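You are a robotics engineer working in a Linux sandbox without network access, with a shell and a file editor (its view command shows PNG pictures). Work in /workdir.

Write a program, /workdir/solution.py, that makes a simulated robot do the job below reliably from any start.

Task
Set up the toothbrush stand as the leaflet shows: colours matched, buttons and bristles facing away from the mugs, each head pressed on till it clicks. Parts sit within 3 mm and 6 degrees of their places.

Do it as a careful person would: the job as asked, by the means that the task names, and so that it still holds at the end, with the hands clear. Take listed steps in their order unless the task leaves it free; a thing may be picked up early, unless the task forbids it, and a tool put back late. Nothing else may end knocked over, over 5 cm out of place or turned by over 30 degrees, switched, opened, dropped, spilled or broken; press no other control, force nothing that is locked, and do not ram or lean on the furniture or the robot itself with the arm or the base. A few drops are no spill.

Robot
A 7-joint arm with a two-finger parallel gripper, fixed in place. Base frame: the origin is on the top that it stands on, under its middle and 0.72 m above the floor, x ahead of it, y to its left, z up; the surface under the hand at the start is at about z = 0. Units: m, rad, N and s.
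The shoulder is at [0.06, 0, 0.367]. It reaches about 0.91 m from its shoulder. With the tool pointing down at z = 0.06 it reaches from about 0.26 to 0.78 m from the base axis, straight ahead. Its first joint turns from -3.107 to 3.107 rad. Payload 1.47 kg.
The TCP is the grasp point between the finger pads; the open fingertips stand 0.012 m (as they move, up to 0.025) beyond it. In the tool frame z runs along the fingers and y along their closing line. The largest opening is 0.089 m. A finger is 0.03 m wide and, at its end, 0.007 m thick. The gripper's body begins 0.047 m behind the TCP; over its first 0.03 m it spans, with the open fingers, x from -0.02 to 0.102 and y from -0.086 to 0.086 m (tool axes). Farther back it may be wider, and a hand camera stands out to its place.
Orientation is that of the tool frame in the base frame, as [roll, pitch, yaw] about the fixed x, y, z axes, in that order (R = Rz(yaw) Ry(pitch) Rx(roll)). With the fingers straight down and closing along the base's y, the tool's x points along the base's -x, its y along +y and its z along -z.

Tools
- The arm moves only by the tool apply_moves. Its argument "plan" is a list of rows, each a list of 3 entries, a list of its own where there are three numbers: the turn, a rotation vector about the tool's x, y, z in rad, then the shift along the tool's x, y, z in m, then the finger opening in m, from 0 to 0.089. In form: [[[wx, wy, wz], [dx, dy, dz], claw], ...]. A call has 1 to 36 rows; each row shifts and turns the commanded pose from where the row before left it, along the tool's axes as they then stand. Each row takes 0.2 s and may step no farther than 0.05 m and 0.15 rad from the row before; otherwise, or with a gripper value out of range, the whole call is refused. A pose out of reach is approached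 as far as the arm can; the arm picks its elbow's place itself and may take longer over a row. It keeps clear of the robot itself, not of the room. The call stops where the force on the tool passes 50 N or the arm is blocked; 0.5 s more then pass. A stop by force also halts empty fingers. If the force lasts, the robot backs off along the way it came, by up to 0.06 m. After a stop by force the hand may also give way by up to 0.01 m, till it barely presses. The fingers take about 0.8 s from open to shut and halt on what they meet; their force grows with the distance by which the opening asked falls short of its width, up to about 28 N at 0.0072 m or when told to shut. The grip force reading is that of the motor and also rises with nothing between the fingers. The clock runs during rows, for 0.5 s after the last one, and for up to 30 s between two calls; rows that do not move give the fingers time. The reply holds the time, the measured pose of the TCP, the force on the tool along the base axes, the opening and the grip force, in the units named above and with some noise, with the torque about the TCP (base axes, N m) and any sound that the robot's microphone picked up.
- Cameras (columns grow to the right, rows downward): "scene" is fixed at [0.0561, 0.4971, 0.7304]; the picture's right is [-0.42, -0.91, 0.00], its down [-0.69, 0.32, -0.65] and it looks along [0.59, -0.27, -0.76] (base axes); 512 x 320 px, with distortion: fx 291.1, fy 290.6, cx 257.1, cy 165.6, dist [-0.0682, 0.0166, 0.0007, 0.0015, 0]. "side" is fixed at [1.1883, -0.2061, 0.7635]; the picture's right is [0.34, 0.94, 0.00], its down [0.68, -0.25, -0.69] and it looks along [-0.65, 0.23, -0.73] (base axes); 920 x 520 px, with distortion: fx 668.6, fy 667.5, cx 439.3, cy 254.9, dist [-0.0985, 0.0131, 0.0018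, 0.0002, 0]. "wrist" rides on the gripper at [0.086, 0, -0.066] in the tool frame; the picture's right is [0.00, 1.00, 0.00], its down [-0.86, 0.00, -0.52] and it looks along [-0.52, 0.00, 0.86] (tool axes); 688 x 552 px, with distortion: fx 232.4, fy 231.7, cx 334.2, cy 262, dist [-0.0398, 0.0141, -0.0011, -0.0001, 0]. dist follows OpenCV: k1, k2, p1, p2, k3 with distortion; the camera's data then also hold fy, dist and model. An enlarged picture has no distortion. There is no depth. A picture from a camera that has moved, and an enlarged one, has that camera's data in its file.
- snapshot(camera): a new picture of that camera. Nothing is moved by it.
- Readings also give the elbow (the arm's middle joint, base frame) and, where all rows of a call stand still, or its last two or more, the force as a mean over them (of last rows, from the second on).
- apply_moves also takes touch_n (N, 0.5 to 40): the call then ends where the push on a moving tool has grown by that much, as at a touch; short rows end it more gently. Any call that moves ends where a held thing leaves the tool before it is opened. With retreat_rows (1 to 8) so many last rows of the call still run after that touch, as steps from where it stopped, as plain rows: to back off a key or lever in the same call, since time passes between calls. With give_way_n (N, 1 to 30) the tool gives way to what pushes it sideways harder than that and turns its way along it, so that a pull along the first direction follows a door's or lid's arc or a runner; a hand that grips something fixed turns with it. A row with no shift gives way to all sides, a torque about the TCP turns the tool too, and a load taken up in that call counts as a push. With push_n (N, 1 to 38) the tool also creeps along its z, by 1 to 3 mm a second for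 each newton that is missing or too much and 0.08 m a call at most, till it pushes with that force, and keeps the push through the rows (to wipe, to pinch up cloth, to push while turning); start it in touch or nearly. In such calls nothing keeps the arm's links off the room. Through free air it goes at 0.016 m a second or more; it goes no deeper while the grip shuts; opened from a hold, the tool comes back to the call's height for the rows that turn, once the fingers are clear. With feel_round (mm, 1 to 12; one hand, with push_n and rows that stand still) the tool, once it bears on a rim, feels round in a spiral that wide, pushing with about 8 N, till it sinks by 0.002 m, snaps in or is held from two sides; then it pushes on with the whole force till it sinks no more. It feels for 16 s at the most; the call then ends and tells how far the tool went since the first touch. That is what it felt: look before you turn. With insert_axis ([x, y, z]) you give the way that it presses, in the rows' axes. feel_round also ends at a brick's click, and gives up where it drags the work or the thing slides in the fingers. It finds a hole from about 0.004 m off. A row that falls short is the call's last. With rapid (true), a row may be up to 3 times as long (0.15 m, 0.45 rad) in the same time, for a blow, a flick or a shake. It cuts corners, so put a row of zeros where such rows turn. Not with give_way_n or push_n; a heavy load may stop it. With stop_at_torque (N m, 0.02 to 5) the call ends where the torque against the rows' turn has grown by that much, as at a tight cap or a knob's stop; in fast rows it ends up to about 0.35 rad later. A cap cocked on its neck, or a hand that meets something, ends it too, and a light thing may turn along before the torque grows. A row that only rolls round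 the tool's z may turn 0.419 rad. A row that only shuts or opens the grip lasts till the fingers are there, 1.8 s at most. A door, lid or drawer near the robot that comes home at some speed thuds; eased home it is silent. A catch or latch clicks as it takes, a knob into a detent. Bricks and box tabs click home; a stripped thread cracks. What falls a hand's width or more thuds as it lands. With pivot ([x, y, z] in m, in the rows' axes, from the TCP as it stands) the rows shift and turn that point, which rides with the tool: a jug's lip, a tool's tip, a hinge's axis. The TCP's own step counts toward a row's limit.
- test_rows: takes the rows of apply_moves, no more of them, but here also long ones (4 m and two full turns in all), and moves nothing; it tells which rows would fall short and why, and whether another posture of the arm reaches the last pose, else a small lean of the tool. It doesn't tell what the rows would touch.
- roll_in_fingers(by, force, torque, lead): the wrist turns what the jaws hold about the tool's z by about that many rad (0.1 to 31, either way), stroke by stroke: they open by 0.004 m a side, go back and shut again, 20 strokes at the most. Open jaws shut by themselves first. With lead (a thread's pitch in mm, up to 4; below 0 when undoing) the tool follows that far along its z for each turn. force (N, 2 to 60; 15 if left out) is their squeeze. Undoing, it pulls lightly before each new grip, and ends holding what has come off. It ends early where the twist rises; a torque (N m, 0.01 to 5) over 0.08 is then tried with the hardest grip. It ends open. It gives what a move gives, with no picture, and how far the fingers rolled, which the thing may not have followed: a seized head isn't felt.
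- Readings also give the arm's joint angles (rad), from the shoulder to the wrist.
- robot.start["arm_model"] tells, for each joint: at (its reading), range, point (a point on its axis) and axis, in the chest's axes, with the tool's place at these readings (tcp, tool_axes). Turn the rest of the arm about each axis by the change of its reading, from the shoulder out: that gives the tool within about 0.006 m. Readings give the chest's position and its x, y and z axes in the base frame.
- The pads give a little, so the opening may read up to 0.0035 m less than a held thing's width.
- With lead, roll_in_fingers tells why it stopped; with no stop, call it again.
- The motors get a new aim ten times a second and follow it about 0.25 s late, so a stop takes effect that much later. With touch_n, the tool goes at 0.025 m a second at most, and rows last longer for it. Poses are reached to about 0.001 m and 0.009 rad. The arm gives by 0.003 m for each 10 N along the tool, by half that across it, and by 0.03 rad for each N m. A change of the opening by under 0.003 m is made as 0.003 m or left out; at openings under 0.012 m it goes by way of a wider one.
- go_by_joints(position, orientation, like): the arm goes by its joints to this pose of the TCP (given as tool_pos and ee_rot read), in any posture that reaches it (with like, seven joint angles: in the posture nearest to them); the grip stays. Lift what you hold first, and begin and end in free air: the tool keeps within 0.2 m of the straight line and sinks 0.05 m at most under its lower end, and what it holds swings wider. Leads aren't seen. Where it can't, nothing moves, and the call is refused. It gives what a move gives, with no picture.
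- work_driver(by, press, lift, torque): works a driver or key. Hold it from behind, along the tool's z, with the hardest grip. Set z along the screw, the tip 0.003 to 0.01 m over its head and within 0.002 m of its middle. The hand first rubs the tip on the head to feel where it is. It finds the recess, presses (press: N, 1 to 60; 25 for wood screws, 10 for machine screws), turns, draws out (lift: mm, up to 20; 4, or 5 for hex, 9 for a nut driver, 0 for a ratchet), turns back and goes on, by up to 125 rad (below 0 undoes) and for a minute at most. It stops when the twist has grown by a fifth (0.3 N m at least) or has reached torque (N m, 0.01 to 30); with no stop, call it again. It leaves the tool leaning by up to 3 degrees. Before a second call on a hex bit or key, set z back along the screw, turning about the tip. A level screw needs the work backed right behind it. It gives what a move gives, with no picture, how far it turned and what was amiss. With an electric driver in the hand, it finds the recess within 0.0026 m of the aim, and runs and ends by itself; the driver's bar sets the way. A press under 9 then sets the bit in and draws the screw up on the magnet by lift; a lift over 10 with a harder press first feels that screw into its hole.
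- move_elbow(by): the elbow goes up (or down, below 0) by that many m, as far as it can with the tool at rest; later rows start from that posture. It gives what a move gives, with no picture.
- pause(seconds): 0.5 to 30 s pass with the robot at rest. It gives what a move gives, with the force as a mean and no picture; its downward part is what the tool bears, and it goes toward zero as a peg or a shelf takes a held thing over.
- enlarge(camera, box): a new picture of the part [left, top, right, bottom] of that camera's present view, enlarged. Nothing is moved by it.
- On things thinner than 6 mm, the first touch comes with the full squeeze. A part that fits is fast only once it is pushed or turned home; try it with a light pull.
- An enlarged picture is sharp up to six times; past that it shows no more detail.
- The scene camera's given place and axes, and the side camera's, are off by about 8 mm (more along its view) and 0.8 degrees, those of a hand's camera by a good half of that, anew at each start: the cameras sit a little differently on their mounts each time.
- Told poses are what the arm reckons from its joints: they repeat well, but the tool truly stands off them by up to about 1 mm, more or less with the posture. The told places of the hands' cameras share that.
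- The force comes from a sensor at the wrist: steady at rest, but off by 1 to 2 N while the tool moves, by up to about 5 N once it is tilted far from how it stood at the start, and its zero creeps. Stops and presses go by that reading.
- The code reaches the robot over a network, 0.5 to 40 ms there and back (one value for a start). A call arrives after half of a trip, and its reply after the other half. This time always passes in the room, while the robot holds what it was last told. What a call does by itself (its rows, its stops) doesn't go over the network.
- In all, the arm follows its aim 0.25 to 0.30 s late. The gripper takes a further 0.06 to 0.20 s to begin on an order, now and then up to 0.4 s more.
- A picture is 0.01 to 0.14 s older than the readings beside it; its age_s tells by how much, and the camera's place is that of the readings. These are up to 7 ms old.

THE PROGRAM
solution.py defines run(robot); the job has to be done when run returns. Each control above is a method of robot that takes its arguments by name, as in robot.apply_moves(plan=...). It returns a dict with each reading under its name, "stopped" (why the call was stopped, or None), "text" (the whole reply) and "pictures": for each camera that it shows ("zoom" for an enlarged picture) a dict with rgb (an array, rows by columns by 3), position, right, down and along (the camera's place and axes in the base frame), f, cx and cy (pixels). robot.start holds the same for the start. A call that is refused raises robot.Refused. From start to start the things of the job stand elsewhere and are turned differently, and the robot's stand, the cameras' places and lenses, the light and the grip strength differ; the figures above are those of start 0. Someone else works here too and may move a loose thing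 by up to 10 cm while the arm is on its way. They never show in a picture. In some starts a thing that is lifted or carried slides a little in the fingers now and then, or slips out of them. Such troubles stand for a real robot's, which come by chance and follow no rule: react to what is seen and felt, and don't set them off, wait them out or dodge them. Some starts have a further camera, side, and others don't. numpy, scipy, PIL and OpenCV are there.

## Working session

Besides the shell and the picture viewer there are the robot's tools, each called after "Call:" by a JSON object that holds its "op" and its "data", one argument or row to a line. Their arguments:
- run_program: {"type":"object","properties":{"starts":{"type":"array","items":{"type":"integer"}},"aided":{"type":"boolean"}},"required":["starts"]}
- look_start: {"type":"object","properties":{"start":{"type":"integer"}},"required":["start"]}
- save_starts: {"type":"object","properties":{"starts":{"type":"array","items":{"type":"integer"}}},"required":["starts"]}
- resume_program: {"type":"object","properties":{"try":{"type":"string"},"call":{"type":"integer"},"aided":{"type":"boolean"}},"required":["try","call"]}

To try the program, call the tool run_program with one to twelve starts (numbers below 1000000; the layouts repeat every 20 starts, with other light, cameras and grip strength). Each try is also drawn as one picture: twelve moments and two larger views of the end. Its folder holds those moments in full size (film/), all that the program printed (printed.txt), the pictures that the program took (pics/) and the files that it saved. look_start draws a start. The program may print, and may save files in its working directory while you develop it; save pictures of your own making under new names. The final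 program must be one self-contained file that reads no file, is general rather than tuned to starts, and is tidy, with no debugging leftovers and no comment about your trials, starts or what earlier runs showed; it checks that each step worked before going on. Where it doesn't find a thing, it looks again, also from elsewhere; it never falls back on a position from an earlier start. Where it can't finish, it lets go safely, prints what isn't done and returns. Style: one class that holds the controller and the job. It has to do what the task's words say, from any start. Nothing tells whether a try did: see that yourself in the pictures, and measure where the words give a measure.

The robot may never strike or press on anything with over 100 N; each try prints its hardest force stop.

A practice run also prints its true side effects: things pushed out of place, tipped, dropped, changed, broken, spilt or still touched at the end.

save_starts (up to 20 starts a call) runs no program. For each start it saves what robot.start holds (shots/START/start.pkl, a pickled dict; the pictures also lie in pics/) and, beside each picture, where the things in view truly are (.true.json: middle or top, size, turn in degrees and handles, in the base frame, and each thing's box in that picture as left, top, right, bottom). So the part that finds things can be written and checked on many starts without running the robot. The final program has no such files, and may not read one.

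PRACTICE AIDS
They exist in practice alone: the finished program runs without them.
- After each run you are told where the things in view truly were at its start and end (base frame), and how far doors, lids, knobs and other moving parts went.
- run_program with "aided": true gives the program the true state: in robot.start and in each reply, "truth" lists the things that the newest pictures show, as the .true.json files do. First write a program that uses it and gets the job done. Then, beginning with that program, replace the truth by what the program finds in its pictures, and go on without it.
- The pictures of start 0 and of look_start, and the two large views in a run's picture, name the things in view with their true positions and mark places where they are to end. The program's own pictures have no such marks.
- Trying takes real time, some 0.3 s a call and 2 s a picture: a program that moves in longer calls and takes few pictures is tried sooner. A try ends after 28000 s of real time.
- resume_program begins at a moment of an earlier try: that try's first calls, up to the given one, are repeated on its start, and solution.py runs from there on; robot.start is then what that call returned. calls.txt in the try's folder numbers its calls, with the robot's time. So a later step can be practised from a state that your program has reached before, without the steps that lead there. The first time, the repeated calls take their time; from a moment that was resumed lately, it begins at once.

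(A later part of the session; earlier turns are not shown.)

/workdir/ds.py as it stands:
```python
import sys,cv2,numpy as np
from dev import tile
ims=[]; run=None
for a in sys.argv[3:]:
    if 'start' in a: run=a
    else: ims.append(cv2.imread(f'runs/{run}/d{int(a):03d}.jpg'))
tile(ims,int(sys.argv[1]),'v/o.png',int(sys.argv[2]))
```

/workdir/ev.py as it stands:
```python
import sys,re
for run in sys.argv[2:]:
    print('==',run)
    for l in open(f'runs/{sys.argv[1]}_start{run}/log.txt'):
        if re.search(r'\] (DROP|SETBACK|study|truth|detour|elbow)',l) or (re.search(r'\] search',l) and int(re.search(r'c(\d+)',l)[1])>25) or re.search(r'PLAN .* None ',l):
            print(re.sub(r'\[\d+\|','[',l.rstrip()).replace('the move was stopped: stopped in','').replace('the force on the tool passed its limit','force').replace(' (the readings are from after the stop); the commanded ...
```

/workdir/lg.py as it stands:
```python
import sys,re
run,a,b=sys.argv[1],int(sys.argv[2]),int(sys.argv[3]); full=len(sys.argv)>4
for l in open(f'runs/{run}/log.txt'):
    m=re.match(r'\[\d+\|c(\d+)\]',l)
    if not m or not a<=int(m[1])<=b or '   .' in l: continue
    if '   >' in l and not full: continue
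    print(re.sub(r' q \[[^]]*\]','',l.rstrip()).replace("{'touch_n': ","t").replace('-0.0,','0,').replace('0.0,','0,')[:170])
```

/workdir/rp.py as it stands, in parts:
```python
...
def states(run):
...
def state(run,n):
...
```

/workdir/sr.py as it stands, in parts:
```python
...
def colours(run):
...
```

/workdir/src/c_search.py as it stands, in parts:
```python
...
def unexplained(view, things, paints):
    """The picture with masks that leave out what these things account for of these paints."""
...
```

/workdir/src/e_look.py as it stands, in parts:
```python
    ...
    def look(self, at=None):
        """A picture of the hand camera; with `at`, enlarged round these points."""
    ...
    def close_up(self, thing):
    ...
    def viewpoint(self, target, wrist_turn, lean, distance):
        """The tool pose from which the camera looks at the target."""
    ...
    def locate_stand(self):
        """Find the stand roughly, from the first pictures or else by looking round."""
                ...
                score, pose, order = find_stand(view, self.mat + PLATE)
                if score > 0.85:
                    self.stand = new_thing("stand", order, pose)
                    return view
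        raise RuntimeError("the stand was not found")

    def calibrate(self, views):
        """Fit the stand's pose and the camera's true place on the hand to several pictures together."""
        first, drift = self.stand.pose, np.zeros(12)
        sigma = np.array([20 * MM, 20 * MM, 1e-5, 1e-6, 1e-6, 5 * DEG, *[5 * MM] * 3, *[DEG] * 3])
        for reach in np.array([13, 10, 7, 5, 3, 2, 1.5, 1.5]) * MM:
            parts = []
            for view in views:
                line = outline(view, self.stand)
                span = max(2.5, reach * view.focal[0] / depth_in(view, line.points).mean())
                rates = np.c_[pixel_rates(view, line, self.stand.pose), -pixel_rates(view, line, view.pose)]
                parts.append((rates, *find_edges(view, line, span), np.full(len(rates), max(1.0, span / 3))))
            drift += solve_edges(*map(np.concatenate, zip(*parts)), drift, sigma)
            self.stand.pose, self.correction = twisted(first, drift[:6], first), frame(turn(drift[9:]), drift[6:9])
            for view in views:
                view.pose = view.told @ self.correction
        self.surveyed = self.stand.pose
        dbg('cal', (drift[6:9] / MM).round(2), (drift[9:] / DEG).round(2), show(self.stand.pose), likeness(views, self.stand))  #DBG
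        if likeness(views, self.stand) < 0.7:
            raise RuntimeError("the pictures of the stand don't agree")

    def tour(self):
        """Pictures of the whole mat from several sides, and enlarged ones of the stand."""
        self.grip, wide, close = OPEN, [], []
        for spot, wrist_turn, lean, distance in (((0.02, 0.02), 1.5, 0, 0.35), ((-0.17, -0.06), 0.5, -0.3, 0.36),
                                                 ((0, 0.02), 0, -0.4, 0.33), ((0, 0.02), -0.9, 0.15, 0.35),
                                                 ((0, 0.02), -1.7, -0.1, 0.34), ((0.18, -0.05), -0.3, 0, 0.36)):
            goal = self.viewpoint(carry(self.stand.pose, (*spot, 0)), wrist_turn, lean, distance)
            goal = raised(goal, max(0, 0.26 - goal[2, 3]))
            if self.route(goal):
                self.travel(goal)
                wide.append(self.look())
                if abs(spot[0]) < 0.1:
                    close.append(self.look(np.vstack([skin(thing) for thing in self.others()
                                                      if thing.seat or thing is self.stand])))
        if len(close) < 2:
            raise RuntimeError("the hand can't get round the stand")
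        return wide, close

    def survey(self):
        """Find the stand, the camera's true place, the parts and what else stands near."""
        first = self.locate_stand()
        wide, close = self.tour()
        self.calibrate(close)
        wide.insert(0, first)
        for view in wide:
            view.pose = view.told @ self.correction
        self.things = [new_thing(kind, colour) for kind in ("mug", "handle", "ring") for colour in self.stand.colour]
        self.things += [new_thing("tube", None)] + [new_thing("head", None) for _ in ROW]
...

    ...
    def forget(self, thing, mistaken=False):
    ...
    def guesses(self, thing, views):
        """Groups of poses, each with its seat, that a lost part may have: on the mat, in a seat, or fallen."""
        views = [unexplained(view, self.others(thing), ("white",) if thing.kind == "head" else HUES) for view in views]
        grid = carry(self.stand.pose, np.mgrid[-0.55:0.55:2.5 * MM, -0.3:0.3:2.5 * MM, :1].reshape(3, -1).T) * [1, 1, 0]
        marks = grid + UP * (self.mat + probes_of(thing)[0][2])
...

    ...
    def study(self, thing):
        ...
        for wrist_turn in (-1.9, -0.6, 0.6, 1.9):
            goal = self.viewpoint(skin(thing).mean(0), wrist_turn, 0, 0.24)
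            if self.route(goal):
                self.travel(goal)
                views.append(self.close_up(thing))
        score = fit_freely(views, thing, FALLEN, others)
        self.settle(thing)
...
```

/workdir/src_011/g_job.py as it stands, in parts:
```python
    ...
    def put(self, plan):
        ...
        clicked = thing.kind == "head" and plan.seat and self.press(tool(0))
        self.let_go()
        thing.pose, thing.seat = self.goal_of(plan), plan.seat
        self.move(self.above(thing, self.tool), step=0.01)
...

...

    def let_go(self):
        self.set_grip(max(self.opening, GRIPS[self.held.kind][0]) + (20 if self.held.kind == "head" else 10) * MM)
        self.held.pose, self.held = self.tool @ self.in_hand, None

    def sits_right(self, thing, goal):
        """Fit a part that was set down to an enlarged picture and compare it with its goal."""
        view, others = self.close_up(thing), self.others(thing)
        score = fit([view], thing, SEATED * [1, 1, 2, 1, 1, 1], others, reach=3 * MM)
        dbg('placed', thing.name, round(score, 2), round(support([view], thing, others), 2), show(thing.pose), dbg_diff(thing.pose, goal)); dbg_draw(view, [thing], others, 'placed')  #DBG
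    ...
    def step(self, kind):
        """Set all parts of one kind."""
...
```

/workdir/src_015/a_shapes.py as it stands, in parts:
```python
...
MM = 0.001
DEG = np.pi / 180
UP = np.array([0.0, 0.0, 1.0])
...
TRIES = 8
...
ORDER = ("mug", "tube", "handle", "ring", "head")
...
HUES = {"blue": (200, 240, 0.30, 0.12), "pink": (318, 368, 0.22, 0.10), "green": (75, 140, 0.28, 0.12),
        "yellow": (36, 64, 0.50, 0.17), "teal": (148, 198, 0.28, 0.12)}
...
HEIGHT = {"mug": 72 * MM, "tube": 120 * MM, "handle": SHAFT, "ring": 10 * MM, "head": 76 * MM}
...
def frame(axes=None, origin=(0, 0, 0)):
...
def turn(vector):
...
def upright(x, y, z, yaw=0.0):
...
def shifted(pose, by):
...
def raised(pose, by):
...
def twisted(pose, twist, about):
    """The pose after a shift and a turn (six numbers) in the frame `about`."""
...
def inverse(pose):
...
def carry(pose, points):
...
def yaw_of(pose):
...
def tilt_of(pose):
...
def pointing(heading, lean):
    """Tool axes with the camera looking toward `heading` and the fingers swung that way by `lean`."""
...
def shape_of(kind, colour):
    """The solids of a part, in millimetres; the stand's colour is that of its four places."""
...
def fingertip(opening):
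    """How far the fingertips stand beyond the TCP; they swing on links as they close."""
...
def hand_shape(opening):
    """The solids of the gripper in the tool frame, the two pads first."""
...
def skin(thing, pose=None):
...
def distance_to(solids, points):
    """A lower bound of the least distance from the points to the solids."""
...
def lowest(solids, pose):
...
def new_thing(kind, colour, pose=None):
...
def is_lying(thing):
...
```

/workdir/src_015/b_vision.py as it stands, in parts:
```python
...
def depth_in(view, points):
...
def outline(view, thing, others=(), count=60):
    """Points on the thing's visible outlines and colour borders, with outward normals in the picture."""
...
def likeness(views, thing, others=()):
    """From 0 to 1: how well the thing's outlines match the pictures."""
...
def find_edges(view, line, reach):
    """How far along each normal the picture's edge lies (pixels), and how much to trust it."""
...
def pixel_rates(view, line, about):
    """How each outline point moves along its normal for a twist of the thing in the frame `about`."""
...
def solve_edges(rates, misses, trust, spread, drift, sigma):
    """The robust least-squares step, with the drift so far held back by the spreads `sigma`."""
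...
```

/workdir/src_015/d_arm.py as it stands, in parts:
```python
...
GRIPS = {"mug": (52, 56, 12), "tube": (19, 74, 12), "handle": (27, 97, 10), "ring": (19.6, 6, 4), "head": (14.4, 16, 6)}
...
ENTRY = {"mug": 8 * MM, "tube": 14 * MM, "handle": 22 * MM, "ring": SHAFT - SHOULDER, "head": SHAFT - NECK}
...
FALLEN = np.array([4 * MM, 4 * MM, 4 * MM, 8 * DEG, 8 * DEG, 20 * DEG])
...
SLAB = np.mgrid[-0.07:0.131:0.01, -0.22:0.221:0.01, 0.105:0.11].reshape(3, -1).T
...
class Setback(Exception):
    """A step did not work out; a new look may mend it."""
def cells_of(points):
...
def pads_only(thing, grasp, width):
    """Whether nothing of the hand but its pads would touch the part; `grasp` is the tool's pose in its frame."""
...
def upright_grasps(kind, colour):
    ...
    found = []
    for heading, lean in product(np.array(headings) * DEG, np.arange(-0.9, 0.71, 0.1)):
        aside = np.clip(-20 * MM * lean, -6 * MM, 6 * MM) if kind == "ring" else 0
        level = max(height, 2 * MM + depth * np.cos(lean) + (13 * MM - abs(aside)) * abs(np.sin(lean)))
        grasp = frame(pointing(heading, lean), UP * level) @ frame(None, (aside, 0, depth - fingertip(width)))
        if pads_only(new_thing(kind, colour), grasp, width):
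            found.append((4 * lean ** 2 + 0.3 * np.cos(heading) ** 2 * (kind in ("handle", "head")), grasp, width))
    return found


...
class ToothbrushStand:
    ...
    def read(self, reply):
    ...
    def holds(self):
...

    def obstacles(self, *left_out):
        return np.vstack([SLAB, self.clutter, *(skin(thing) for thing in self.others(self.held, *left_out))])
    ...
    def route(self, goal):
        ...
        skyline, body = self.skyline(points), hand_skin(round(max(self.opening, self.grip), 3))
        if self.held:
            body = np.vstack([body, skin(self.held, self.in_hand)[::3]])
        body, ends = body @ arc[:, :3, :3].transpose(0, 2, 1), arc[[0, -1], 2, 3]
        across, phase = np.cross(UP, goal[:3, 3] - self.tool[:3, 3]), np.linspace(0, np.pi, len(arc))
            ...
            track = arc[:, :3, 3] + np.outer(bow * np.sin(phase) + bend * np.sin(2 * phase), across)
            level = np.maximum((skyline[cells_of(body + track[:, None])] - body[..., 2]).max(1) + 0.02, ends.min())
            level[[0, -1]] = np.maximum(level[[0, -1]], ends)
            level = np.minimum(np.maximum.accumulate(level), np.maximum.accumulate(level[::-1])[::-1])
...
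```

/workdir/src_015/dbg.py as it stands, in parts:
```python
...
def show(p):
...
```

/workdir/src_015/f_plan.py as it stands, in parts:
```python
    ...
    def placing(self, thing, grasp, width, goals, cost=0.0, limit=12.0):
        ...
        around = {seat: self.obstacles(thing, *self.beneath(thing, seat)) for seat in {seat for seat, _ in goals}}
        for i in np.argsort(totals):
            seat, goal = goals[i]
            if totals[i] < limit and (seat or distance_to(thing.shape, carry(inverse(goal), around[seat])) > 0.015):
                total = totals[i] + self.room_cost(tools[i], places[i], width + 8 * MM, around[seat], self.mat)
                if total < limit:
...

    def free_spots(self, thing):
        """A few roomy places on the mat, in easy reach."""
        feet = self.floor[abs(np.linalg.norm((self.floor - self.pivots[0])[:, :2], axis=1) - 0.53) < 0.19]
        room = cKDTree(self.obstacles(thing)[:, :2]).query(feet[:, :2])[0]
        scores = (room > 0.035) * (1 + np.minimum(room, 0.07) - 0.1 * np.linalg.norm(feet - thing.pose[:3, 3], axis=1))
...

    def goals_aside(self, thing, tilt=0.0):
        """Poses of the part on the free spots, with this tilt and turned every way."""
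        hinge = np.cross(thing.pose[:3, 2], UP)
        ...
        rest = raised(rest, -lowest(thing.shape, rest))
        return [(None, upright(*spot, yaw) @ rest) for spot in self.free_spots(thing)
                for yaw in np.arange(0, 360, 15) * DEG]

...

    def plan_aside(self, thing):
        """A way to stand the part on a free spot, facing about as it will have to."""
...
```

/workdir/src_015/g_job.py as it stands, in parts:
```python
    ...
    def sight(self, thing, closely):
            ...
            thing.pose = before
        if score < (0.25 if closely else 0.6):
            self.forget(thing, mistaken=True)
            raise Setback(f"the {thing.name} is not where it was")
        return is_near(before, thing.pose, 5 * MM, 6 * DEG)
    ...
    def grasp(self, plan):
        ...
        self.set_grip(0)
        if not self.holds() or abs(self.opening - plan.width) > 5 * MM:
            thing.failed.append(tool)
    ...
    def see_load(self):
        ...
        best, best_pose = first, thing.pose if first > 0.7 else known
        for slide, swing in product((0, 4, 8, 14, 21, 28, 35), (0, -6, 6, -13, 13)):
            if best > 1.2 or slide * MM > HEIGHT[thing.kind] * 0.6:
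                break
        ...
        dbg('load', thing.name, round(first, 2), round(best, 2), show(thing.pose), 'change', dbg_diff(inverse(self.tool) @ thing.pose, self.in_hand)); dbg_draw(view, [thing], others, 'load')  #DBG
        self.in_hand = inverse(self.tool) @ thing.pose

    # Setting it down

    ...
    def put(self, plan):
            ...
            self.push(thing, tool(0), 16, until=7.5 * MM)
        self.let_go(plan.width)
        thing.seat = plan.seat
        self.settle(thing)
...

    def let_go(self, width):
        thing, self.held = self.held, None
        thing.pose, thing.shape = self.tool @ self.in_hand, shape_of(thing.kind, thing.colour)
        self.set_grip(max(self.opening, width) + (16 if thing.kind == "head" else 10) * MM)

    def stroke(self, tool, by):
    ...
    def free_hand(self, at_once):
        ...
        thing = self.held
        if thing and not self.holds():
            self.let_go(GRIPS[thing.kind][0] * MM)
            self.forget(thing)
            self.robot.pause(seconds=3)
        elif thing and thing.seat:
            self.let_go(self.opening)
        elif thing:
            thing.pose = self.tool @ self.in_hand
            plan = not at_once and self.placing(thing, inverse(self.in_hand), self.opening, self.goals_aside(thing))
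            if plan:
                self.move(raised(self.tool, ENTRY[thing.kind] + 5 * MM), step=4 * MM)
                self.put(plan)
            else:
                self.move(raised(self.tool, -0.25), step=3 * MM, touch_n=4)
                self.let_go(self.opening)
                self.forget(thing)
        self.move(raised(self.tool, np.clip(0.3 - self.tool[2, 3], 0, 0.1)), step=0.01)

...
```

```bash
cd /workdir; python3 - <<'E'
p='src/e_look.py'; s=open(p).read()
s=s.replace('''        views = [unexplained(view, self.others(thing), ("white",) if thing.kind == "head" else HUES) for view in views]
''','''        paints = {"head": ("white",), "mug": ()}.get(thing.kind, HUES)
        views = [unexplained(view, self.others(thing), paints) for view in views]
''')
open(p,'w').write(s)
E
python3 sb.py 0 0 1 3 4 5 10 17 31 | cut -c1-110 | grep -v "cand" ; python3 sb.py 0 0 | cut -c1-100;  python3 ev.py 015 305 | head -40 | cut -c1-120
```

```text
34
search pink mug None 1.8 (274.3,-328.2,30.9) yaw -0.1 tilt 10.8
0 015_start302 90 pink mug [ 0.278 -0.323  0.067] 11.0 ok err 1 tilt 11 q 1.80 3.5s
search pink mug None 1.74 (182.2,-254.5,37.6) yaw -39.2 tilt 102.7
1 015_start302 126 pink mug [ 0.149 -0.265  0.031] 103.0 ok err 1 tilt 103 q 1.74 3.4s
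search pink mug None 1.81 (181.9,-267.8,38.3) yaw 14.3 tilt 104.1
3 015_start302 218 pink mug [ 0.148 -0.272  0.031] 103.0 ok err 2 tilt 104 q 1.81 3.5s
search green mug None 1.85 (182.4,-402.1,38.5) yaw -31.6 tilt 103.9
4 015_start302 218 green mug [ 0.153 -0.384  0.031] 104.0 ok err 1 tilt 104 q 1.85 3.6s
search yellow mug None 1.69 (205.4,-231.8,44.5) yaw 4.2 tilt 89.9
5 015_start302 218 yellow mug [ 0.208 -0.268  0.045] 90.0 ok err 0 tilt 90 q 1.69 3.7s
search green mug None 1.81 (560.7,106.7,36.0) yaw 26.0 tilt 93.2
10 015_start307 70 green mug [0.527 0.097 0.035] 93.0 ok err 1 tilt 93 q 1.81 3.6s
search yellow mug None 1.54 (646.3,-201.1,36.5) yaw 2.1 tilt 93.7
17 015_start313 114 yellow mug [ 0.682 -0.21   0.035] 93.0 ok err 2 tilt 94 q 1.54 3.5s
search yellow mug None 1.44 (626.6,-158.7,35.3) yaw -11.3 tilt 92.8
31 015_start319 113 yellow mug [ 0.648 -0.188  0.035] 93.0 ok err 2 tilt 93 q 1.44 3.5s
34
  .    cand pink mug None 0.7 (267.4,-333.1,8.0) yaw -0.0 tilt 0.0
  .    cand pink mug None 0.63 (273.8,-314.7,8.0) yaw -0.0 tilt 0.0
  .    cand pink mug None 0.39 (249.3,-320.9,8.0) yaw 0.0 tilt 0.0
  .    cand pink mug pink 0.51 (260.7,-342.0,26.8) yaw 90.0 tilt 2.7
  .    cand pink mug None 1.79 (274.3,-328.2,30.9) yaw 0.0 tilt 10.9
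  .    cand pink mug None 1.8 (274.3,-328.2,30.9) yaw -0.1 tilt 10.8
  .    cand pink mug None 0.45 (241.8,-362.4,46.9) yaw -5.6 tilt 111.7
  .    cand pink mug None 0.57 (257.9,-336.2,88.2) yaw 11.0 tilt 122.6
  .    cand pink mug None 0.55 (302.2,-319.3,42.5) yaw 1.7 tilt 85.7
  .    cand pink mug None 0.39 (282.5,-300.9,84.5) yaw 2.6 tilt 100.3
search pink mug None 1.8 (274.3,-328.2,30.9) yaw -0.1 tilt 10.8
0 015_start302 90 pink mug [ 0.278 -0.323  0.067] 11.0 ok err 1 tilt 11 q 1.80 3.6s
== 305
[c73] DROP pink mug (541.7,-140.0,118.3) yaw 1.7 tilt 0.4
[c74] SETBACK the pink mug slipped out of the fingers
[c92] search pink mug None 1.77 (547.0,-153.8,8.0) yaw 0.0 tilt 0.0
[c144] DROP tube (354.8,408.9,30.8) yaw 69.6 tilt 2.1
[c231] DROP blue handle (526.3,205.9,41.6) yaw 138.3 tilt 0.4
[c232] SETBACK the blue handle slipped out of the fingers
[c250] search blue handle None 1.62 (483.3,226.3,20.1) yaw -150.3 tilt 80.1
[c257] elbow 0.054445046616286796
[c258] study blue handle 1.64 (483.7,226.1,20.1) yaw -151.7 tilt 80.3 lowest 0.006954046008870682
[c258] search green ring None 1.12 (315.5,-132.7,52.7) yaw -2.3 tilt 73.7
[c266] study green ring 0.56 (313.8,-133.8,50.5) yaw 11.5 tilt 74.5 lowest 0.04128134793599208
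[c266] truth blue toothbrush handle [0.457, 0.156, 0.034] 170.0 80
[c266] truth green marker ring [0.464, 0.161, 0.014] -106.0 10
[c266] PLAN blue handle None 1.1 lean 1.4 heading 41 (568.1,244.0,21.2) yaw -136.7 tilt 80.3
[c303] search green ring None 1.95 (462.9,161.2,8.0) yaw 0.0 tilt 0.0
[c303] truth blue toothbrush handle [0.558, 0.167, 0.022] 173.0 90
[c303] PLAN blue handle None 1.0 lean 1.0 heading 40 (425.0,245.0,8.0) yaw -122.6 tilt 0.0
[c399] DROP green ring (462.6,85.3,197.6) yaw -0.1 tilt 0.2
[c400] SETBACK the green ring slipped out of the fingers
[c418] search green ring None 1.82 (455.4,111.0,26.5) yaw -0.3 tilt 18.1
[c426] study green ring 1.82 (456.1,109.1,25.1) yaw -0.3 tilt 0.3 lowest 0.02508134950591443
[c447] PLAN head None 0.2 lean -0.0 heading 75 (530.0,200.0,8.0) yaw 135.1 tilt 0.0
[c467] PLAN head None 0.0 lean -0.0 heading 90 (545.0,155.0,8.0) yaw 135.1 tilt 0.0
[c468] elbow 0.05385830156019944
[c477] DROP head (534.0,184.8,34.7) yaw 138.3 tilt 1.0
[c478] SETBACK the head slipped out of the fingers
[c496] search head None 1.43 (509.8,197.8,15.1) yaw -95.1 tilt 90.6
[c504] study head 1.73 (510.0,197.3,14.3) yaw -98.2 tilt 90.9 lowest 0.006807890535074907
[c504] PLAN head None 1.3 lean 1.6 heading 349 (567.7,177.3,15.5) yaw -68.2 tilt 90.9
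[c514] elbow 0.05889025361248079
[c522] PLAN head None 1.8 lean -0.9 heading 170 (575.0,125.0,8.0) yaw -68.3 tilt 0.0
[c534] elbow 0.06941951544036334
[c543] PLAN head None 0.2 lean -0.0 heading 300 (560.0,170.0,8.0) yaw 135.1 tilt 0.0
[c544] elbow 0.14604454007489226
[c564] PLAN head None 0.0 lean -0.0 heading 90 (605.0,125.0,8.0) yaw 135.1 tilt 0.0
[c565] elbow 0.09205572795266381
[c585] PLAN head None 0.0 lean -0.0 heading 90 (560.0,140.0,8.0) yaw 135.1 tilt 0.0
[c606] PLAN head None 0.0 lean -0.0 heading 90 (560.0,140.0,8.0) yaw 135.1 tilt 0.0
[c627] PLAN head None 0.1 lean -0.0 heading 120 (620.0,-130.0,8.0) yaw 135.1 tilt 0.0
```

```bash
cd /workdir; cat dry.py | head -50; cat t22.py
```

```text
from rp import *
np.set_printoptions(precision=2,suppress=True,linewidth=160)
L=pickle.load(open('layouts.pkl','rb'))
def job(s):
    r=SimpleNamespace(start=pickle.load(open(f'shots/{s}/start.pkl','rb')))
    j=ToothbrushStand(r); st,things=L[s]
    j.stand=new_thing('stand',COLOURS,st); j.surveyed=st; j.things=[new_thing(*t) for t in things]
    j.clutter=carry(st,[(x,0.21+z*0.5,z-0.026) for x in np.arange(-0.26,0.2,0.012) for z in np.arange(0,0.29,0.012)])
    j.clutter=np.vstack([j.clutter,[t.pose[:3,3]+UP*z for t in j.things if t.kind=='head' for z in (.005,.015)]])
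    j.floor=j.floor_between(np.array([t.pose[:2,3] for t in j.others()]))
    j.tool=j.viewpoint(st[:3,3],0,0,0.35)
    return j
def play(j,verbose=False,most=40):
    out=[]
    for _ in range(most):
        t1=time.time(); p=j.next_plan(); dt=time.time()-t1
        if not p: break
        t=p.thing; g=t.pose@p.grasp; t.tries+=1; kind=t.kind
        lean=-np.arcsin(p.grasp[2,0]); msg=f'{t.kind[:2]}{(t.colour or p.seat or "-")[0]}{"" if p.seat else " ASIDE"} c{p.cost:.1f} l{lean:.1f} h{(np.arctan2(p.grasp[1,1],p.grasp[0,1])/DEG-90)%360:.0f}'+(f' {dt:.0f}s' if dt>8 else '')
        if is_lying(t): msg+=f' L pick {-np.arcsin(g[2,0]):.1f} put {-np.arcsin((p.goal@p.grasp)[2,0]):.1f} tilt {tilt_of(p.goal)/DEG:.0f}'
        j.grip=j.opening=p.width+.016
        h=j.above(t,g); r=j.route(h); msg+='' if r else ' !ROUTE1'
        j.held=t; j.in_hand=inverse(p.grasp); j.opening=p.width; j.grip=0; t.seat=None
        j.tool=raised(g,0.035 if kind=='head' else 0.022); h=raised(p.goal@p.grasp,ENTRY[kind]*bool(p.seat)+0.022); r=j.route(h); msg+='' if r else ' !ROUTE2'
        if r and verbose: msg+=f' top{max(x[2,3] for x in r)-h[2,3]:.2f}'
        j.held=None; t.pose=p.goal; t.done=bool(p.seat); t.seat=p.seat; j.tool=j.above(t,p.goal@p.grasp)
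        if not p.seat and kind=='ring' and tilt_of(t.pose)<0.8: t.pose=upright(*t.pose[:2,3],j.mat)
        if verbose or p.cost>1.5 or '!' in msg or not p.seat or dt>8: out.append(msg)
    left=[(t.name,t.pose[:2,3].round(2).tolist()) for t in j.things if not t.done]
    if left: out.append(f'!!LEFT {left}')
    return out
if __name__=='__main__':
  for s in map(int,sys.argv[1:]):
    j=job(s); t0=time.time(); out=play(j,len(sys.argv)==2)
    print(s,f'{time.time()-t0:.0f}s',' | '.join(out),flush=True)
# rescue plans for lying parts
from dry import *
import sys
rng=np.random.default_rng(int(sys.argv[1]))
for trial in range(int(sys.argv[2])):
    s=int(rng.integers(20)); j=job(s); kind=ORDER[trial%5]
    for t in j.things:
        if ORDER.index(t.kind)<ORDER.index(kind):
            t.seat=j.seats(t)[0]; t.pose=j.seat_pose(t.kind,t.seat); t.done=True
    t=[x for x in j.things if x.kind==kind][0]
    for _ in range(200):
        spot=j.floor[rng.integers(len(j.floor))]; yaw=rng.uniform(0,6.28)
        ax=turn(UP*yaw)@turn([np.pi/2+{'mug':0.055,'head':0.03}.get(kind,0),0,0])@turn(UP*(rng.uniform(0,6.28) if kind!='tube' else 0))
        rest=frame(ax,-ax@UP*HEIGHT[kind]/2); rest=raised(rest,-lowest(t.shape,rest)); pose=shifted(rest,spot)
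        if distance_to(t.shape,carry(inverse(pose),j.obstacles(t)))>0.004: break
    t.pose=pose
    for x in j.things:
        if x is not t and not x.done: x.tries=0
    t0=time.time(); out=play(j,True,most=3)
    print(s,kind,'at r %.2f'%np.hypot(*spot[:2]),'axis-az %.0f'%(wrap(np.arctan2(*pose[1::-1,2])-j.azimuth(pose))/DEG),f'{time.time()-t0:.0f}s',' | '.join(o for o in out if 'LEFT' not in o)[:260],flush=True)
```

```bash
cd /workdir; python3 lg.py 015_start302 244 251 f | cut -c1-150 | tail -7; grep -B6 "did not close on the tube" runs/015_start3*/log.txt | grep -E "PLAN|sight| w 0.0[0-3]" | sed 's/runs.015_start//; s/q \[.*//' | cut -c1-150 | head -20; python3 ds.py 3 500 015_start302 250 281 312
```

```text
[494|c246]   > 6  [0.1409, -0.2735, 0.1156] F [0.4, -0.2, -0.3] w 0.0688 0.0  stops so far: 1, the hardest at 50 N
[494|c247] sight pink mug 1.72 (181.9,-267.1,38.9) yaw 15.4 tilt 103.5 d[0.2, 0.3, -0.1] r[0, -0.5, 0.1]
[495|c248]   > 2  [0.1424, -0.2712, 0.1158] F [0.1, -0.2, -0.6] w 0.0688 0.2  stops so far: 1, the hardest at 50 N
[500|c249]   > 20 t5} [0.1417, -0.2731, 0.0425] F [0.7, -0.3, -0.3] w 0.0688 0.0  stops so far: 1, the hardest at 50 N
[500|c250] sight pink mug 0.0 (181.9,-267.1,38.9) yaw 15.4 tilt 103.5 d[0, 0, 0.0] r[0, 0, 0.0]
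[500|c250] SETBACK the pink mug is not where it was
[503|c251]   > 12  [0.1421, -0.2728, 0.1422] F [0.5, -0.1, -0.8] w 0.0688 0.1  stops so far: 1, the hardest at 50 N
319/log.txt-[405|c226] sight tube 1.55 (503.3,180.3,28.4) yaw 157.3 tilt 99.3 d[-0.3, -0.7, 0.1] r[-0.0, -1.3, -0.1]
319/log.txt-[408|c228]   > 3  [0.4973, 0.1656, 0.0405] F [0.5, 0.2, -0.9] w 0.0259 27.5 
319/log.txt-[433|c234] sight tube 1.61 (505.3,181.6,27.8) yaw 155.8 tilt 99.6 d[2.0, 1.3, -0.5] r[0.4, 0.2, -1.1]
319/log.txt-[438|c237] sight tube 1.56 (505.5,181.4,27.4) yaw 155.6 tilt 99.4 d[0.2, -0.1, -0.5] r[-0.1, 0.4, 0.1]
319/log.txt-[439|c238]   > 3  [0.4992, 0.1673, 0.0397] F [0.2, 0.2, -0.2] w 0.0256 27.8 
```

View /workdir/v/o.png

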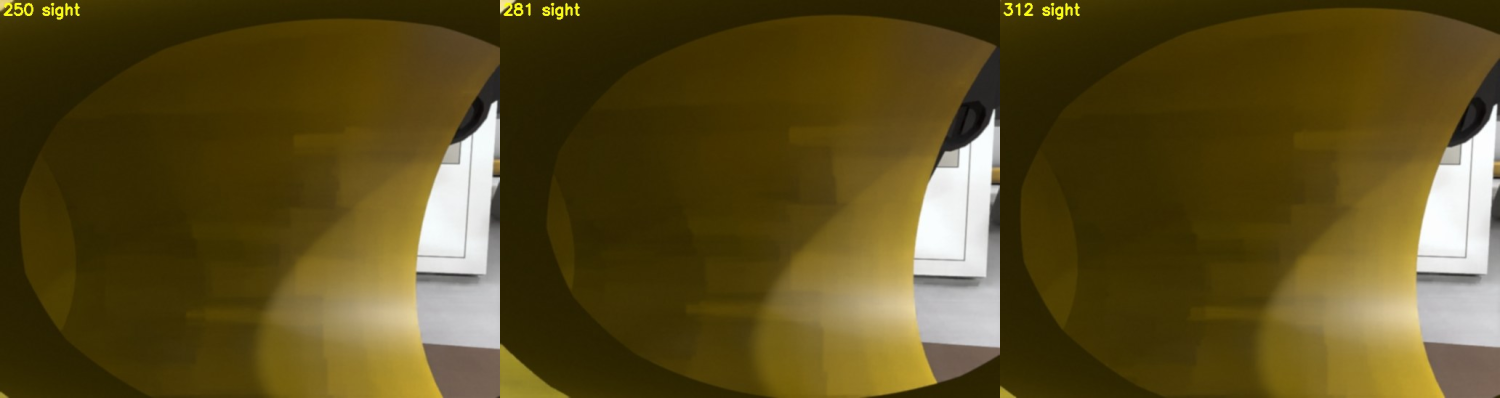

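```bash
cd /workdir; python3 - <<'E'
def edit(p,*pairs):
    s=open(p).read()
    for a,b in pairs:
        assert s.count(a)==1,(p,a,s.count(a))
        s=s.replace(a,b)
    open(p,'w').write(s)

edit('src/d_arm.py',
('''        if self.held:
            body = np.vstack([body, skin(self.held, self.in_hand)[::3]])
        body, ends''','''        slide = np.zeros(len(body))
        if self.held:
            # A load may slide down in the fingers, so it passes higher over things than over the bare mat.
            load = skin(self.held, self.in_hand)[::3]
            body, slide = np.vstack([body, load]), np.r_[slide, [min(0.03, HEIGHT[self.held.kind] / 3)] * len(load)]
        body, ends'''),
('''            level = np.maximum((skyline[cells_of(body + track[:, None])] - body[..., 2]).max(1) + 0.02, ends.min())
''','''            under = skyline[cells_of(body + track[:, None])]
            level = np.maximum((under + slide * (under > self.mat + MM) - body[..., 2]).max(1) + 0.02, ends.min())
'''),
('''    for heading, lean in product(np.array(headings) * DEG, np.arange(-0.9, 0.71, 0.1)):
        aside = np.clip(-20 * MM * lean, -6 * MM, 6 * MM) if kind == "ring" else 0
        level = max(height, 2 * MM + depth * np.cos(lean) + (13 * MM - abs(aside)) * abs(np.sin(lean)))
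        grasp = frame(pointing(heading, lean), UP * level) @ frame(None, (aside, 0, depth - fingertip(width)))
        if pads_only(new_thing(kind, colour), grasp, width):
            found.append((4 * lean ** 2 + 0.3 * np.cos(heading) ** 2 * (kind in ("handle", "head")), grasp, width))
''','''    stances = [(lean, np.clip(-20 * MM * lean, -6 * MM, 6 * MM) * (kind == "ring"), 4 * lean ** 2)
               for lean in np.arange(-0.9, 0.71, 0.1)]
    stances += [(0, aside * MM, 4) for aside in (-9, -6, -3, 3, 6, 9) if kind == "ring"]
    for heading, (lean, aside, cost) in product(np.array(headings) * DEG, stances):
        level = max(height, 2 * MM + depth * np.cos(lean) + (13 * MM - abs(aside)) * abs(np.sin(lean)))
        grasp = frame(pointing(heading, lean), UP * level) @ frame(None, (aside, 0, depth - fingertip(width)))
        if pads_only(new_thing(kind, colour), grasp, width):
            found.append((cost + 0.3 * np.cos(heading) ** 2 * (kind in ("handle", "head")), grasp, width))
'''))

edit('src/e_look.py',
('''                if score > 0.85:
                    self.stand = new_thing("stand", order, pose)
                    return view
        raise RuntimeError("the stand was not found")

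    def calibrate(self, views):
        """Fit the stand's pose and the camera's true place on the hand to several pictures together."""
        first, drift = self.stand.pose, np.zeros(12)
        sigma = np.array([20 * MM, 20 * MM, 1e-5, 1e-6, 1e-6, 5 * DEG, *[5 * MM] * 3, *[DEG] * 3])
        for reach in np.array([13, 10, 7, 5, 3, 2, 1.5, 1.5]) * MM:
            parts = []
            for view in views:
                line = outline(view, self.stand)
                span = max(2.5, reach * view.focal[0] / depth_in(view, line.points).mean())
                rates = np.c_[pixel_rates(view, line, self.stand.pose), -pixel_rates(view, line, view.pose)]
                parts.append((rates, *find_edges(view, line, span), np.full(len(rates), max(1.0, span / 3))))
            drift += solve_edges(*map(np.concatenate, zip(*parts)), drift, sigma)
            self.stand.pose, self.correction = twisted(first, drift[:6], first), frame(turn(drift[9:]), drift[6:9])
            for view in views:
                view.pose = view.told @ self.correction
        self.surveyed = self.stand.pose
        dbg('cal', (drift[6:9] / MM).round(2), (drift[9:] / DEG).round(2), show(self.stand.pose), likeness(views, self.stand))  #DBG
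        if likeness(views, self.stand) < 0.7:
            raise RuntimeError("the pictures of the stand don't agree")
''','''                if score > 0.85:
                    self.stand = self.stand or new_thing("stand", order)
                    self.move_stand(pose)
                    return view
        raise RuntimeError("the stand was not found")

    def seated(self):
        return [thing for thing in self.things if thing.seat]

    def move_stand(self, pose):
        """Note a new pose of the stand; what is seated on it goes along."""
        for thing in self.seated():
            thing.pose = pose @ inverse(self.surveyed) @ thing.pose
        self.stand.pose = self.surveyed = pose

    def calibrate(self, views):
        """Fit the stand's pose and the camera's true place on the hand to several pictures together."""
        first, correction, drift = self.stand.pose, self.correction, np.zeros(12)
        sigma = np.r_[20 * MM, 20 * MM, 1e-5, 1e-6, 1e-6, 5 * DEG, np.repeat([1e-6] * 2 if self.things else [5 * MM, DEG], 3)]
        for reach in np.array([13, 10, 7, 5, 3, 2, 1.5, 1.5]) * MM:
            parts = []
            for view in views:
                line = outline(view, self.stand, self.seated())
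                if len(line.pixels):
                    span = max(2.5, reach * view.focal[0] / depth_in(view, line.points).mean())
                    rates = np.c_[pixel_rates(view, line, self.stand.pose), -pixel_rates(view, line, view.pose)]
                    parts.append((rates, *find_edges(view, line, span), np.full(len(rates), max(1.0, span / 3))))
            if not parts:
                break
            drift += solve_edges(*map(np.concatenate, zip(*parts)), drift, sigma)
            self.move_stand(twisted(first, drift[:6], first))
            self.correction = correction @ frame(turn(drift[9:]), drift[6:9])
            for view in views:
                view.pose = view.told @ self.correction
        dbg('cal', (drift[6:9] / MM).round(2), (drift[9:] / DEG).round(2), show(self.stand.pose), likeness(views, self.stand, self.seated()))  #DBG
'''),
('''                    close.append(self.look(np.vstack([skin(thing) for thing in self.others()
                                                      if thing.seat or thing is self.stand])))
        if len(close) < 2:
            raise RuntimeError("the hand can't get round the stand")
        return wide, close

    def survey(self):
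        """Find the stand, the camera's true place, the parts and what else stands near."""
        first = self.locate_stand()
        wide, close = self.tour()
        self.calibrate(close)
        wide.insert(0, first)
        for view in wide:
            view.pose = view.told @ self.correction
        self.things''','''                    close.append(self.look(np.vstack([skin(thing) for thing in [self.stand, *self.seated()]])))
        if len(close) < 2:
            raise RuntimeError("the hand can't get round the stand")
        return wide, close

    def look_round(self):
        """A tour after which the stand's pose agrees with the pictures; if it doesn't, the stand is looked for."""
        for lost in (self.stand is None, True):
            first = [self.locate_stand()] if lost else []
            self.stand.pose = self.surveyed
            wide, close = self.tour()
            dbg('stand', likeness(close, self.stand, self.seated()))  #DBG
            if lost or likeness(close, self.stand, self.seated()) < 0.7:
                self.calibrate(close)
            if likeness(close, self.stand, self.seated()) > (0.5 if self.things else 0.7):
                for view in first + wide:
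                    view.pose = view.told @ self.correction
                return first + wide, close
        raise RuntimeError("the pictures of the stand don't agree")

    def survey(self):
        """Find the stand, the camera's true place, the parts and what else stands near."""
        wide, _ = self.look_round()
        self.things'''),
('''        wide, close = self.tour()
        self.stand.pose = self.surveyed
        if likeness(close, self.stand, self.others(self.stand)) < 0.4:
            return self.survey()
''','''        wide, close = self.look_round()
'''),
('''            goal = self.viewpoint(skin(thing).mean(0), wrist_turn, 0, 0.24)
            if self.route(goal):
                self.travel(goal)
                views.append(self.close_up(thing))
        score = fit_freely''','''            for lean in (0, -0.5, 0.5):
                if path := self.route(self.viewpoint(skin(thing).mean(0), wrist_turn, lean, 0.24)):
                    self.follow(path)
                    views.append(self.close_up(thing))
                    break
        if not views:
            return
        score = fit_freely'''))

edit('src/f_plan.py',
('''    def free_spots(self, thing):
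        """A few roomy places on the mat, in easy reach."""
        feet = self.floor[abs(np.linalg.norm((self.floor - self.pivots[0])[:, :2], axis=1) - 0.53) < 0.19]
''','''    def free_spots(self, thing, away_from=()):
        """A few roomy places on the mat, in easy reach."""
        feet = self.floor[abs(np.linalg.norm((self.floor - self.pivots[0])[:, :2], axis=1) - 0.53) < 0.19]
        for other in away_from:
            feet = feet[np.linalg.norm((feet - skin(other).mean(0))[:, :2], axis=1) > 0.12]
'''),
('''    def goals_aside(self, thing, tilt=0.0):
''','''    def goals_aside(self, thing, tilt=0.0, away_from=()):
'''),
('''for spot in self.free_spots(thing)
                for yaw''','''for spot in self.free_spots(thing, away_from)
                for yaw'''))
s=open('src/f_plan.py').read()
s=s[:s.index('    def plan_aside')]+'''    def plan_aside(self, thing, away_from=()):
        """A way to stand the part on a free spot, facing about as it will have to."""
        facing = [goal for spot in self.free_spots(thing, away_from)
                  for goal in self.goals(thing, None, upright(*spot, yaw_of(self.stand.pose)))]
        return self.plan(thing, facing) or self.plan(thing, self.goals_aside(thing, 0, away_from))

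    def hindrance(self, thing):
        """The loose neighbour without which, and without all nearer ones, there is a way to move the part."""
        loose = [other for other in self.others(self.stand, thing) if not other.seat]
        loose = sorted(loose, key=lambda other: np.linalg.norm(skin(other).mean(0) - skin(thing).mean(0)))[:5]
        poses, found = [other.pose for other in loose], None
        for other in loose:
            other.pose = None
            if self.plan_rescue(thing) if is_lying(thing) else self.plan_seat(thing, self.seats(thing)):
                found = other
                break
        for other, pose in zip(loose, poses):
            other.pose = pose
        return found

    def make_way(self, thing):
        """For a part that can't be set in one move: a move that takes it, or what hinders it, to a free spot."""
        if not is_lying(thing) and (plan := self.plan_aside(thing)):
            return plan
        other = self.hindrance(thing)
        return self.plan_aside(other, away_from=(thing, other)) if other and other.tries < TRIES else None

    def next_plan(self):
        """Fallen parts are stood up first; then comes the leaflet's earliest unfinished step."""
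        left = [thing for thing in self.others(self.stand) if not thing.done and thing.tries < TRIES]
        for thing in filter(is_lying, left):
            if plan := self.plan_rescue(thing):
                return plan
        for kind in ORDER:
            todo = [thing for thing in left if thing.kind == kind and self.seats(thing)]
            ready = [thing for thing in todo if not is_lying(thing)]
            plan = self.choose([thing for thing in ready if thing.seat] or ready)
            if plan := plan or next(filter(None, map(self.make_way, todo)), None):
                return plan
        return None

'''
open('src/f_plan.py','w').write(s)

edit('src/g_job.py',
('''        if score < (0.25 if closely else 0.6):
''','''        if score < (0.25 if closely else 0.6):
            thing.failed += [self.tool] * (sigma is FALLEN)
'''),
('''abs(self.opening - plan.width) > 5 * MM:''','''abs(self.opening - plan.width) > max(5 * MM, plan.width / 4):'''),
('''        for slide, swing in product((0, 4, 8, 14, 21, 28, 35), (0, -6, 6, -13, 13)):
''','''        for slide, swing in product((0, 4, 8, *range(14, 60, 7)), (0, -6, 6, -13, 13)):
'''),
('''        self.in_hand = inverse(self.tool) @ thing.pose

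    # Setting''','''        if best < 0.5:
            raise Setback(f"the {thing.name} is not seen as it should be in the fingers")
        self.in_hand = inverse(self.tool) @ thing.pose

    # Setting'''),
('''        self.let_go(plan.width)
        thing.seat''','''        self.let_go()
        thing.seat'''),
('''    def let_go(self, width):
        thing, self.held = self.held, None
        thing.pose, thing.shape = self.tool @ self.in_hand, shape_of(thing.kind, thing.colour)
        self.set_grip(max(self.opening, width) + (16 if thing.kind == "head" else 10) * MM)
''','''    def let_go(self):
        """Open the fingers wider than all of the part that they will pass on their way up."""
        thing, self.held = self.held, None
        thing.pose, thing.shape = self.tool @ self.in_hand, shape_of(thing.kind, thing.colour)
        passed = skin(thing)[:, 2] > lowest(hand_shape(round(self.opening, 3))[:2], self.tool)
        width = 2 * abs(skin(thing, self.in_hand)[passed, 1]).max(initial=self.opening / 2)
        self.set_grip(width + (16 if thing.kind == "head" else 9) * MM)
'''),
('''        self.let_go(plan.width)
        self.move(self.above''','''        self.let_go()
        self.move(self.above'''),
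('''        if thing and not self.holds():
            self.let_go(GRIPS[thing.kind][0] * MM)
            self.forget(thing)
            self.robot.pause(seconds=3)
        elif thing and thing.seat:
            self.let_go(self.opening)
        elif thing:
            thing.pose = self.tool @ self.in_hand
            plan = not at_once and self.placing(thing, inverse(self.in_hand), self.opening, self.goals_aside(thing))
            if plan:
                self.move(raised(self.tool, ENTRY[thing.kind] + 5 * MM), step=4 * MM)
                self.put(plan)
            else:
                self.move(raised(self.tool, -0.25), step=3 * MM, touch_n=4)
                self.let_go(self.opening)
                self.forget(thing)
''','''        if thing and not self.holds():
            self.let_go()
            self.forget(thing)
            self.robot.pause(seconds=3)
        elif thing and thing.seat:
            self.let_go()
        elif thing:
            thing.pose = self.tool @ self.in_hand
            goals = self.goals_aside(thing, tilt_of(thing.pose) * is_lying(thing))
            if plan := not at_once and self.placing(thing, inverse(self.in_hand), self.opening, goals):
                self.move(raised(self.tool, ENTRY[thing.kind] + 0.04), step=4 * MM)
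                self.travel(raised(plan.goal @ plan.grasp, 0.06))
            self.move(raised(self.tool, -0.25), step=2 * MM, touch_n=4)
            self.let_go()
            self.forget(thing)
'''))
E
python3 - <<'E'
import sys; sys.path.insert(0,'/workdir')
import os; os.chdir('/workdir')
from sr import *
for d in sorted(glob.glob('runs/01[34]_start*')):
    run=d[5:]; S=states(run); ns=sorted(S)[-10:]
    close=[state(run,k)[1] for k in ns if 'zoom' in S[k]['file']]
    j,_=state(run,ns[-1]); j.stand=new_thing('stand',colours(run),S[sorted(S)[12]]['stand'])
    a=likeness(close,j.stand,j.seated()); p=j.stand.pose; j.surveyed=p
    r=[]
    for sh in (2,4,10):
        j.move_stand(shifted(p,np.array([sh,0,0])*MM)); b=likeness(close,j.stand,j.seated()); j.calibrate(close); r.append((round(b,2),round(np.linalg.norm(j.stand.pose[:3,3]-p[:3,3])*1e3,1),round(likeness(close,j.stand,j.seated()),2)))
    print(run,len(close),round(a,2),r)
E
```

```text
013_start100 4 0.97 [(0.8, np.float64(0.1), 0.97), (0.39, np.float64(0.1), 0.97), (0.12, np.float64(0.1), 0.97)]
013_start102 4 0.98 [(0.92, np.float64(0.4), 0.99), (0.47, np.float64(0.4), 0.99), (0.15, np.float64(0.4), 0.99)]
014_start201 4 0.95 [(0.83, np.float64(0.5), 0.97), (0.34, np.float64(0.5), 0.97), (0.12, np.float64(0.5), 0.97)]
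014_start203 4 0.94 [(0.86, np.float64(0.0), 0.94), (0.44, np.float64(0.0), 0.94), (0.17, np.float64(0.0), 0.94)]
014_start204 4 0.97 [(0.8, np.float64(0.1), 0.97), (0.3, np.float64(0.1), 0.97), (0.13, np.float64(0.1), 0.97)]
014_start205 4 0.98 [(0.83, np.float64(0.3), 0.98), (0.34, np.float64(0.3), 0.98), (0.11, np.float64(0.3), 0.99)]
014_start206 4 0.97 [(0.81, np.float64(0.2), 0.96), (0.33, np.float64(0.2), 0.96), (0.13, np.float64(0.2), 0.96)]
014_start207 4 0.97 [(0.85, np.float64(0.4), 0.97), (0.38, np.float64(0.4), 0.97), (0.14, np.float64(0.4), 0.97)]
014_start208 4 0.94 [(0.82, np.float64(0.2), 0.94), (0.33, np.float64(0.2), 0.94), (0.14, np.float64(0.2), 0.94)]
014_start209 4 0.97 [(0.88, np.float64(0.4), 0.98), (0.35, np.float64(0.4), 0.98), (0.12, np.float64(0.4), 0.98)]
014_start210 4 0.97 [(0.84, np.float64(0.2), 0.96), (0.44, np.float64(0.2), 0.96), (0.15, np.float64(0.2), 0.96)]
014_start212 4 0.96 [(0.78, np.float64(0.1), 0.96), (0.35, np.float64(0.2), 0.96), (0.13, np.float64(0.1), 0.96)]
014_start218 4 0.98 [(0.71, np.float64(0.0), 0.98), (0.3, np.float64(0.0), 0.98), (0.13, np.float64(0.0), 0.98)]
```

```bash
cd /workdir; cat > ed.py <<'E'
def edit(p,*pairs):
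    s=open(p).read()
    for a,b in pairs:
        assert s.count(a)==1,(p,a,s.count(a))
        s=s.replace(a,b)
    open(p,'w').write(s)
E
python3 - <<'E'
from ed import edit
edit('src/f_plan.py',
('''        loose = [other for other in self.others(self.stand, thing) if not other.seat]
        loose = sorted(loose, key=lambda other: np.linalg.norm(skin(other).mean(0) - skin(thing).mean(0)))[:5]
''','''        ends = cKDTree([skin(thing).mean(0), *(self.seat_pose(thing.kind, seat)[:3, 3] for seat in self.seats(thing))])
        loose = sorted(self.loose(thing), key=lambda other: ends.query(skin(other).mean(0))[0])[:6]
'''),
('''        if not is_lying(thing) and (plan := self.plan_aside(thing)):
            return plan
        other = self.hindrance(thing)
        return self.plan_aside(other, away_from=(thing, other)) if other and other.tries < TRIES else None
''','''        other = self.hindrance(thing)
        if other and other.tries < TRIES and (plan := self.plan_aside(other, away_from=(thing, other))):
            return plan
        return None if is_lying(thing) else self.plan_aside(thing)
'''),
('''        for i in np.argsort(totals):
            seat, goal = goals[i]
            if totals[i] < limit and (seat or distance_to(thing.shape, carry(inverse(goal), around[seat])) > 0.015):
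''','''        loose = np.vstack([SLAB, *map(skin, self.loose(thing))])
        for i in np.argsort(totals):
            seat, goal = goals[i]
            points, gap = (loose, MM) if seat else (around[seat], 0.015)
            if totals[i] < limit and distance_to(thing.shape, carry(inverse(goal), points)) > gap:
'''))
edit('src/d_arm.py',
('''    def obstacles(self''','''    def seated(self):
        return [thing for thing in self.things if thing.seat]

    def loose(self, *left_out):
        return [thing for thing in self.others(self.stand, *left_out) if not thing.seat]

    def obstacles(self'''))
edit('src/e_look.py',('''    def seated(self):
        return [thing for thing in self.things if thing.seat]

''',''))
E
(python3 dry.py 0 1 2 3 4 5 6 7 8 9 > d1.txt 2>&1 & python3 dry.py 10 11 12 13 14 15 16 17 18 19 > d2.txt 2>&1; wait); cat d1.txt d2.txt | cut -c1-200
```

```text
0 31s hey c0.4 l-0.1 h60 9s
1 30s hey c0.4 l-0.1 h60 9s
2 33s tuc c1.9 l-0.1 h0 | heg c0.1 l-0.0 h60 9s
3 39s hey c1.0 l-0.1 h60 9s | heb c1.9 l-0.4 h30
4 36s hey c0.4 l-0.1 h60 9s
5 48s rib c0.1 l-0.0 h255 8s | heg c0.1 l-0.0 h60 8s
6 33s hey c0.1 l-0.0 h60 9s
7 37s hey c0.4 l-0.1 h60 9s
8 35s hey c0.1 l-0.0 h60 9s
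9 43s hey c0.4 l-0.1 h60 9s
10 31s 
11 41s heg c0.1 l-0.0 h60 8s
12 26s hey c1.2 l-0.1 h60 9s | heb c1.8 l-0.4 h30
13 45s hey c0.1 l-0.0 h60 10s
14 33s hey c0.1 l-0.0 h60 9s
15 37s hey c0.6 l-0.1 h60 9s | heb c1.7 l-0.4 h30
16 34s rip c1.6 l-0.2 h195 | hey c1.2 l-0.1 h60 10s | heb c1.8 l-0.4 h30
17 37s hey c1.2 l-0.1 h60 9s | heb c1.8 l-0.4 h30
18 40s rib c0.0 l-0.0 h60 8s | hey c2.0 l-0.2 h60 | heb c4.5 l-0.6 h330
19 36s hey c0.1 l-0.0 h60 8s
```

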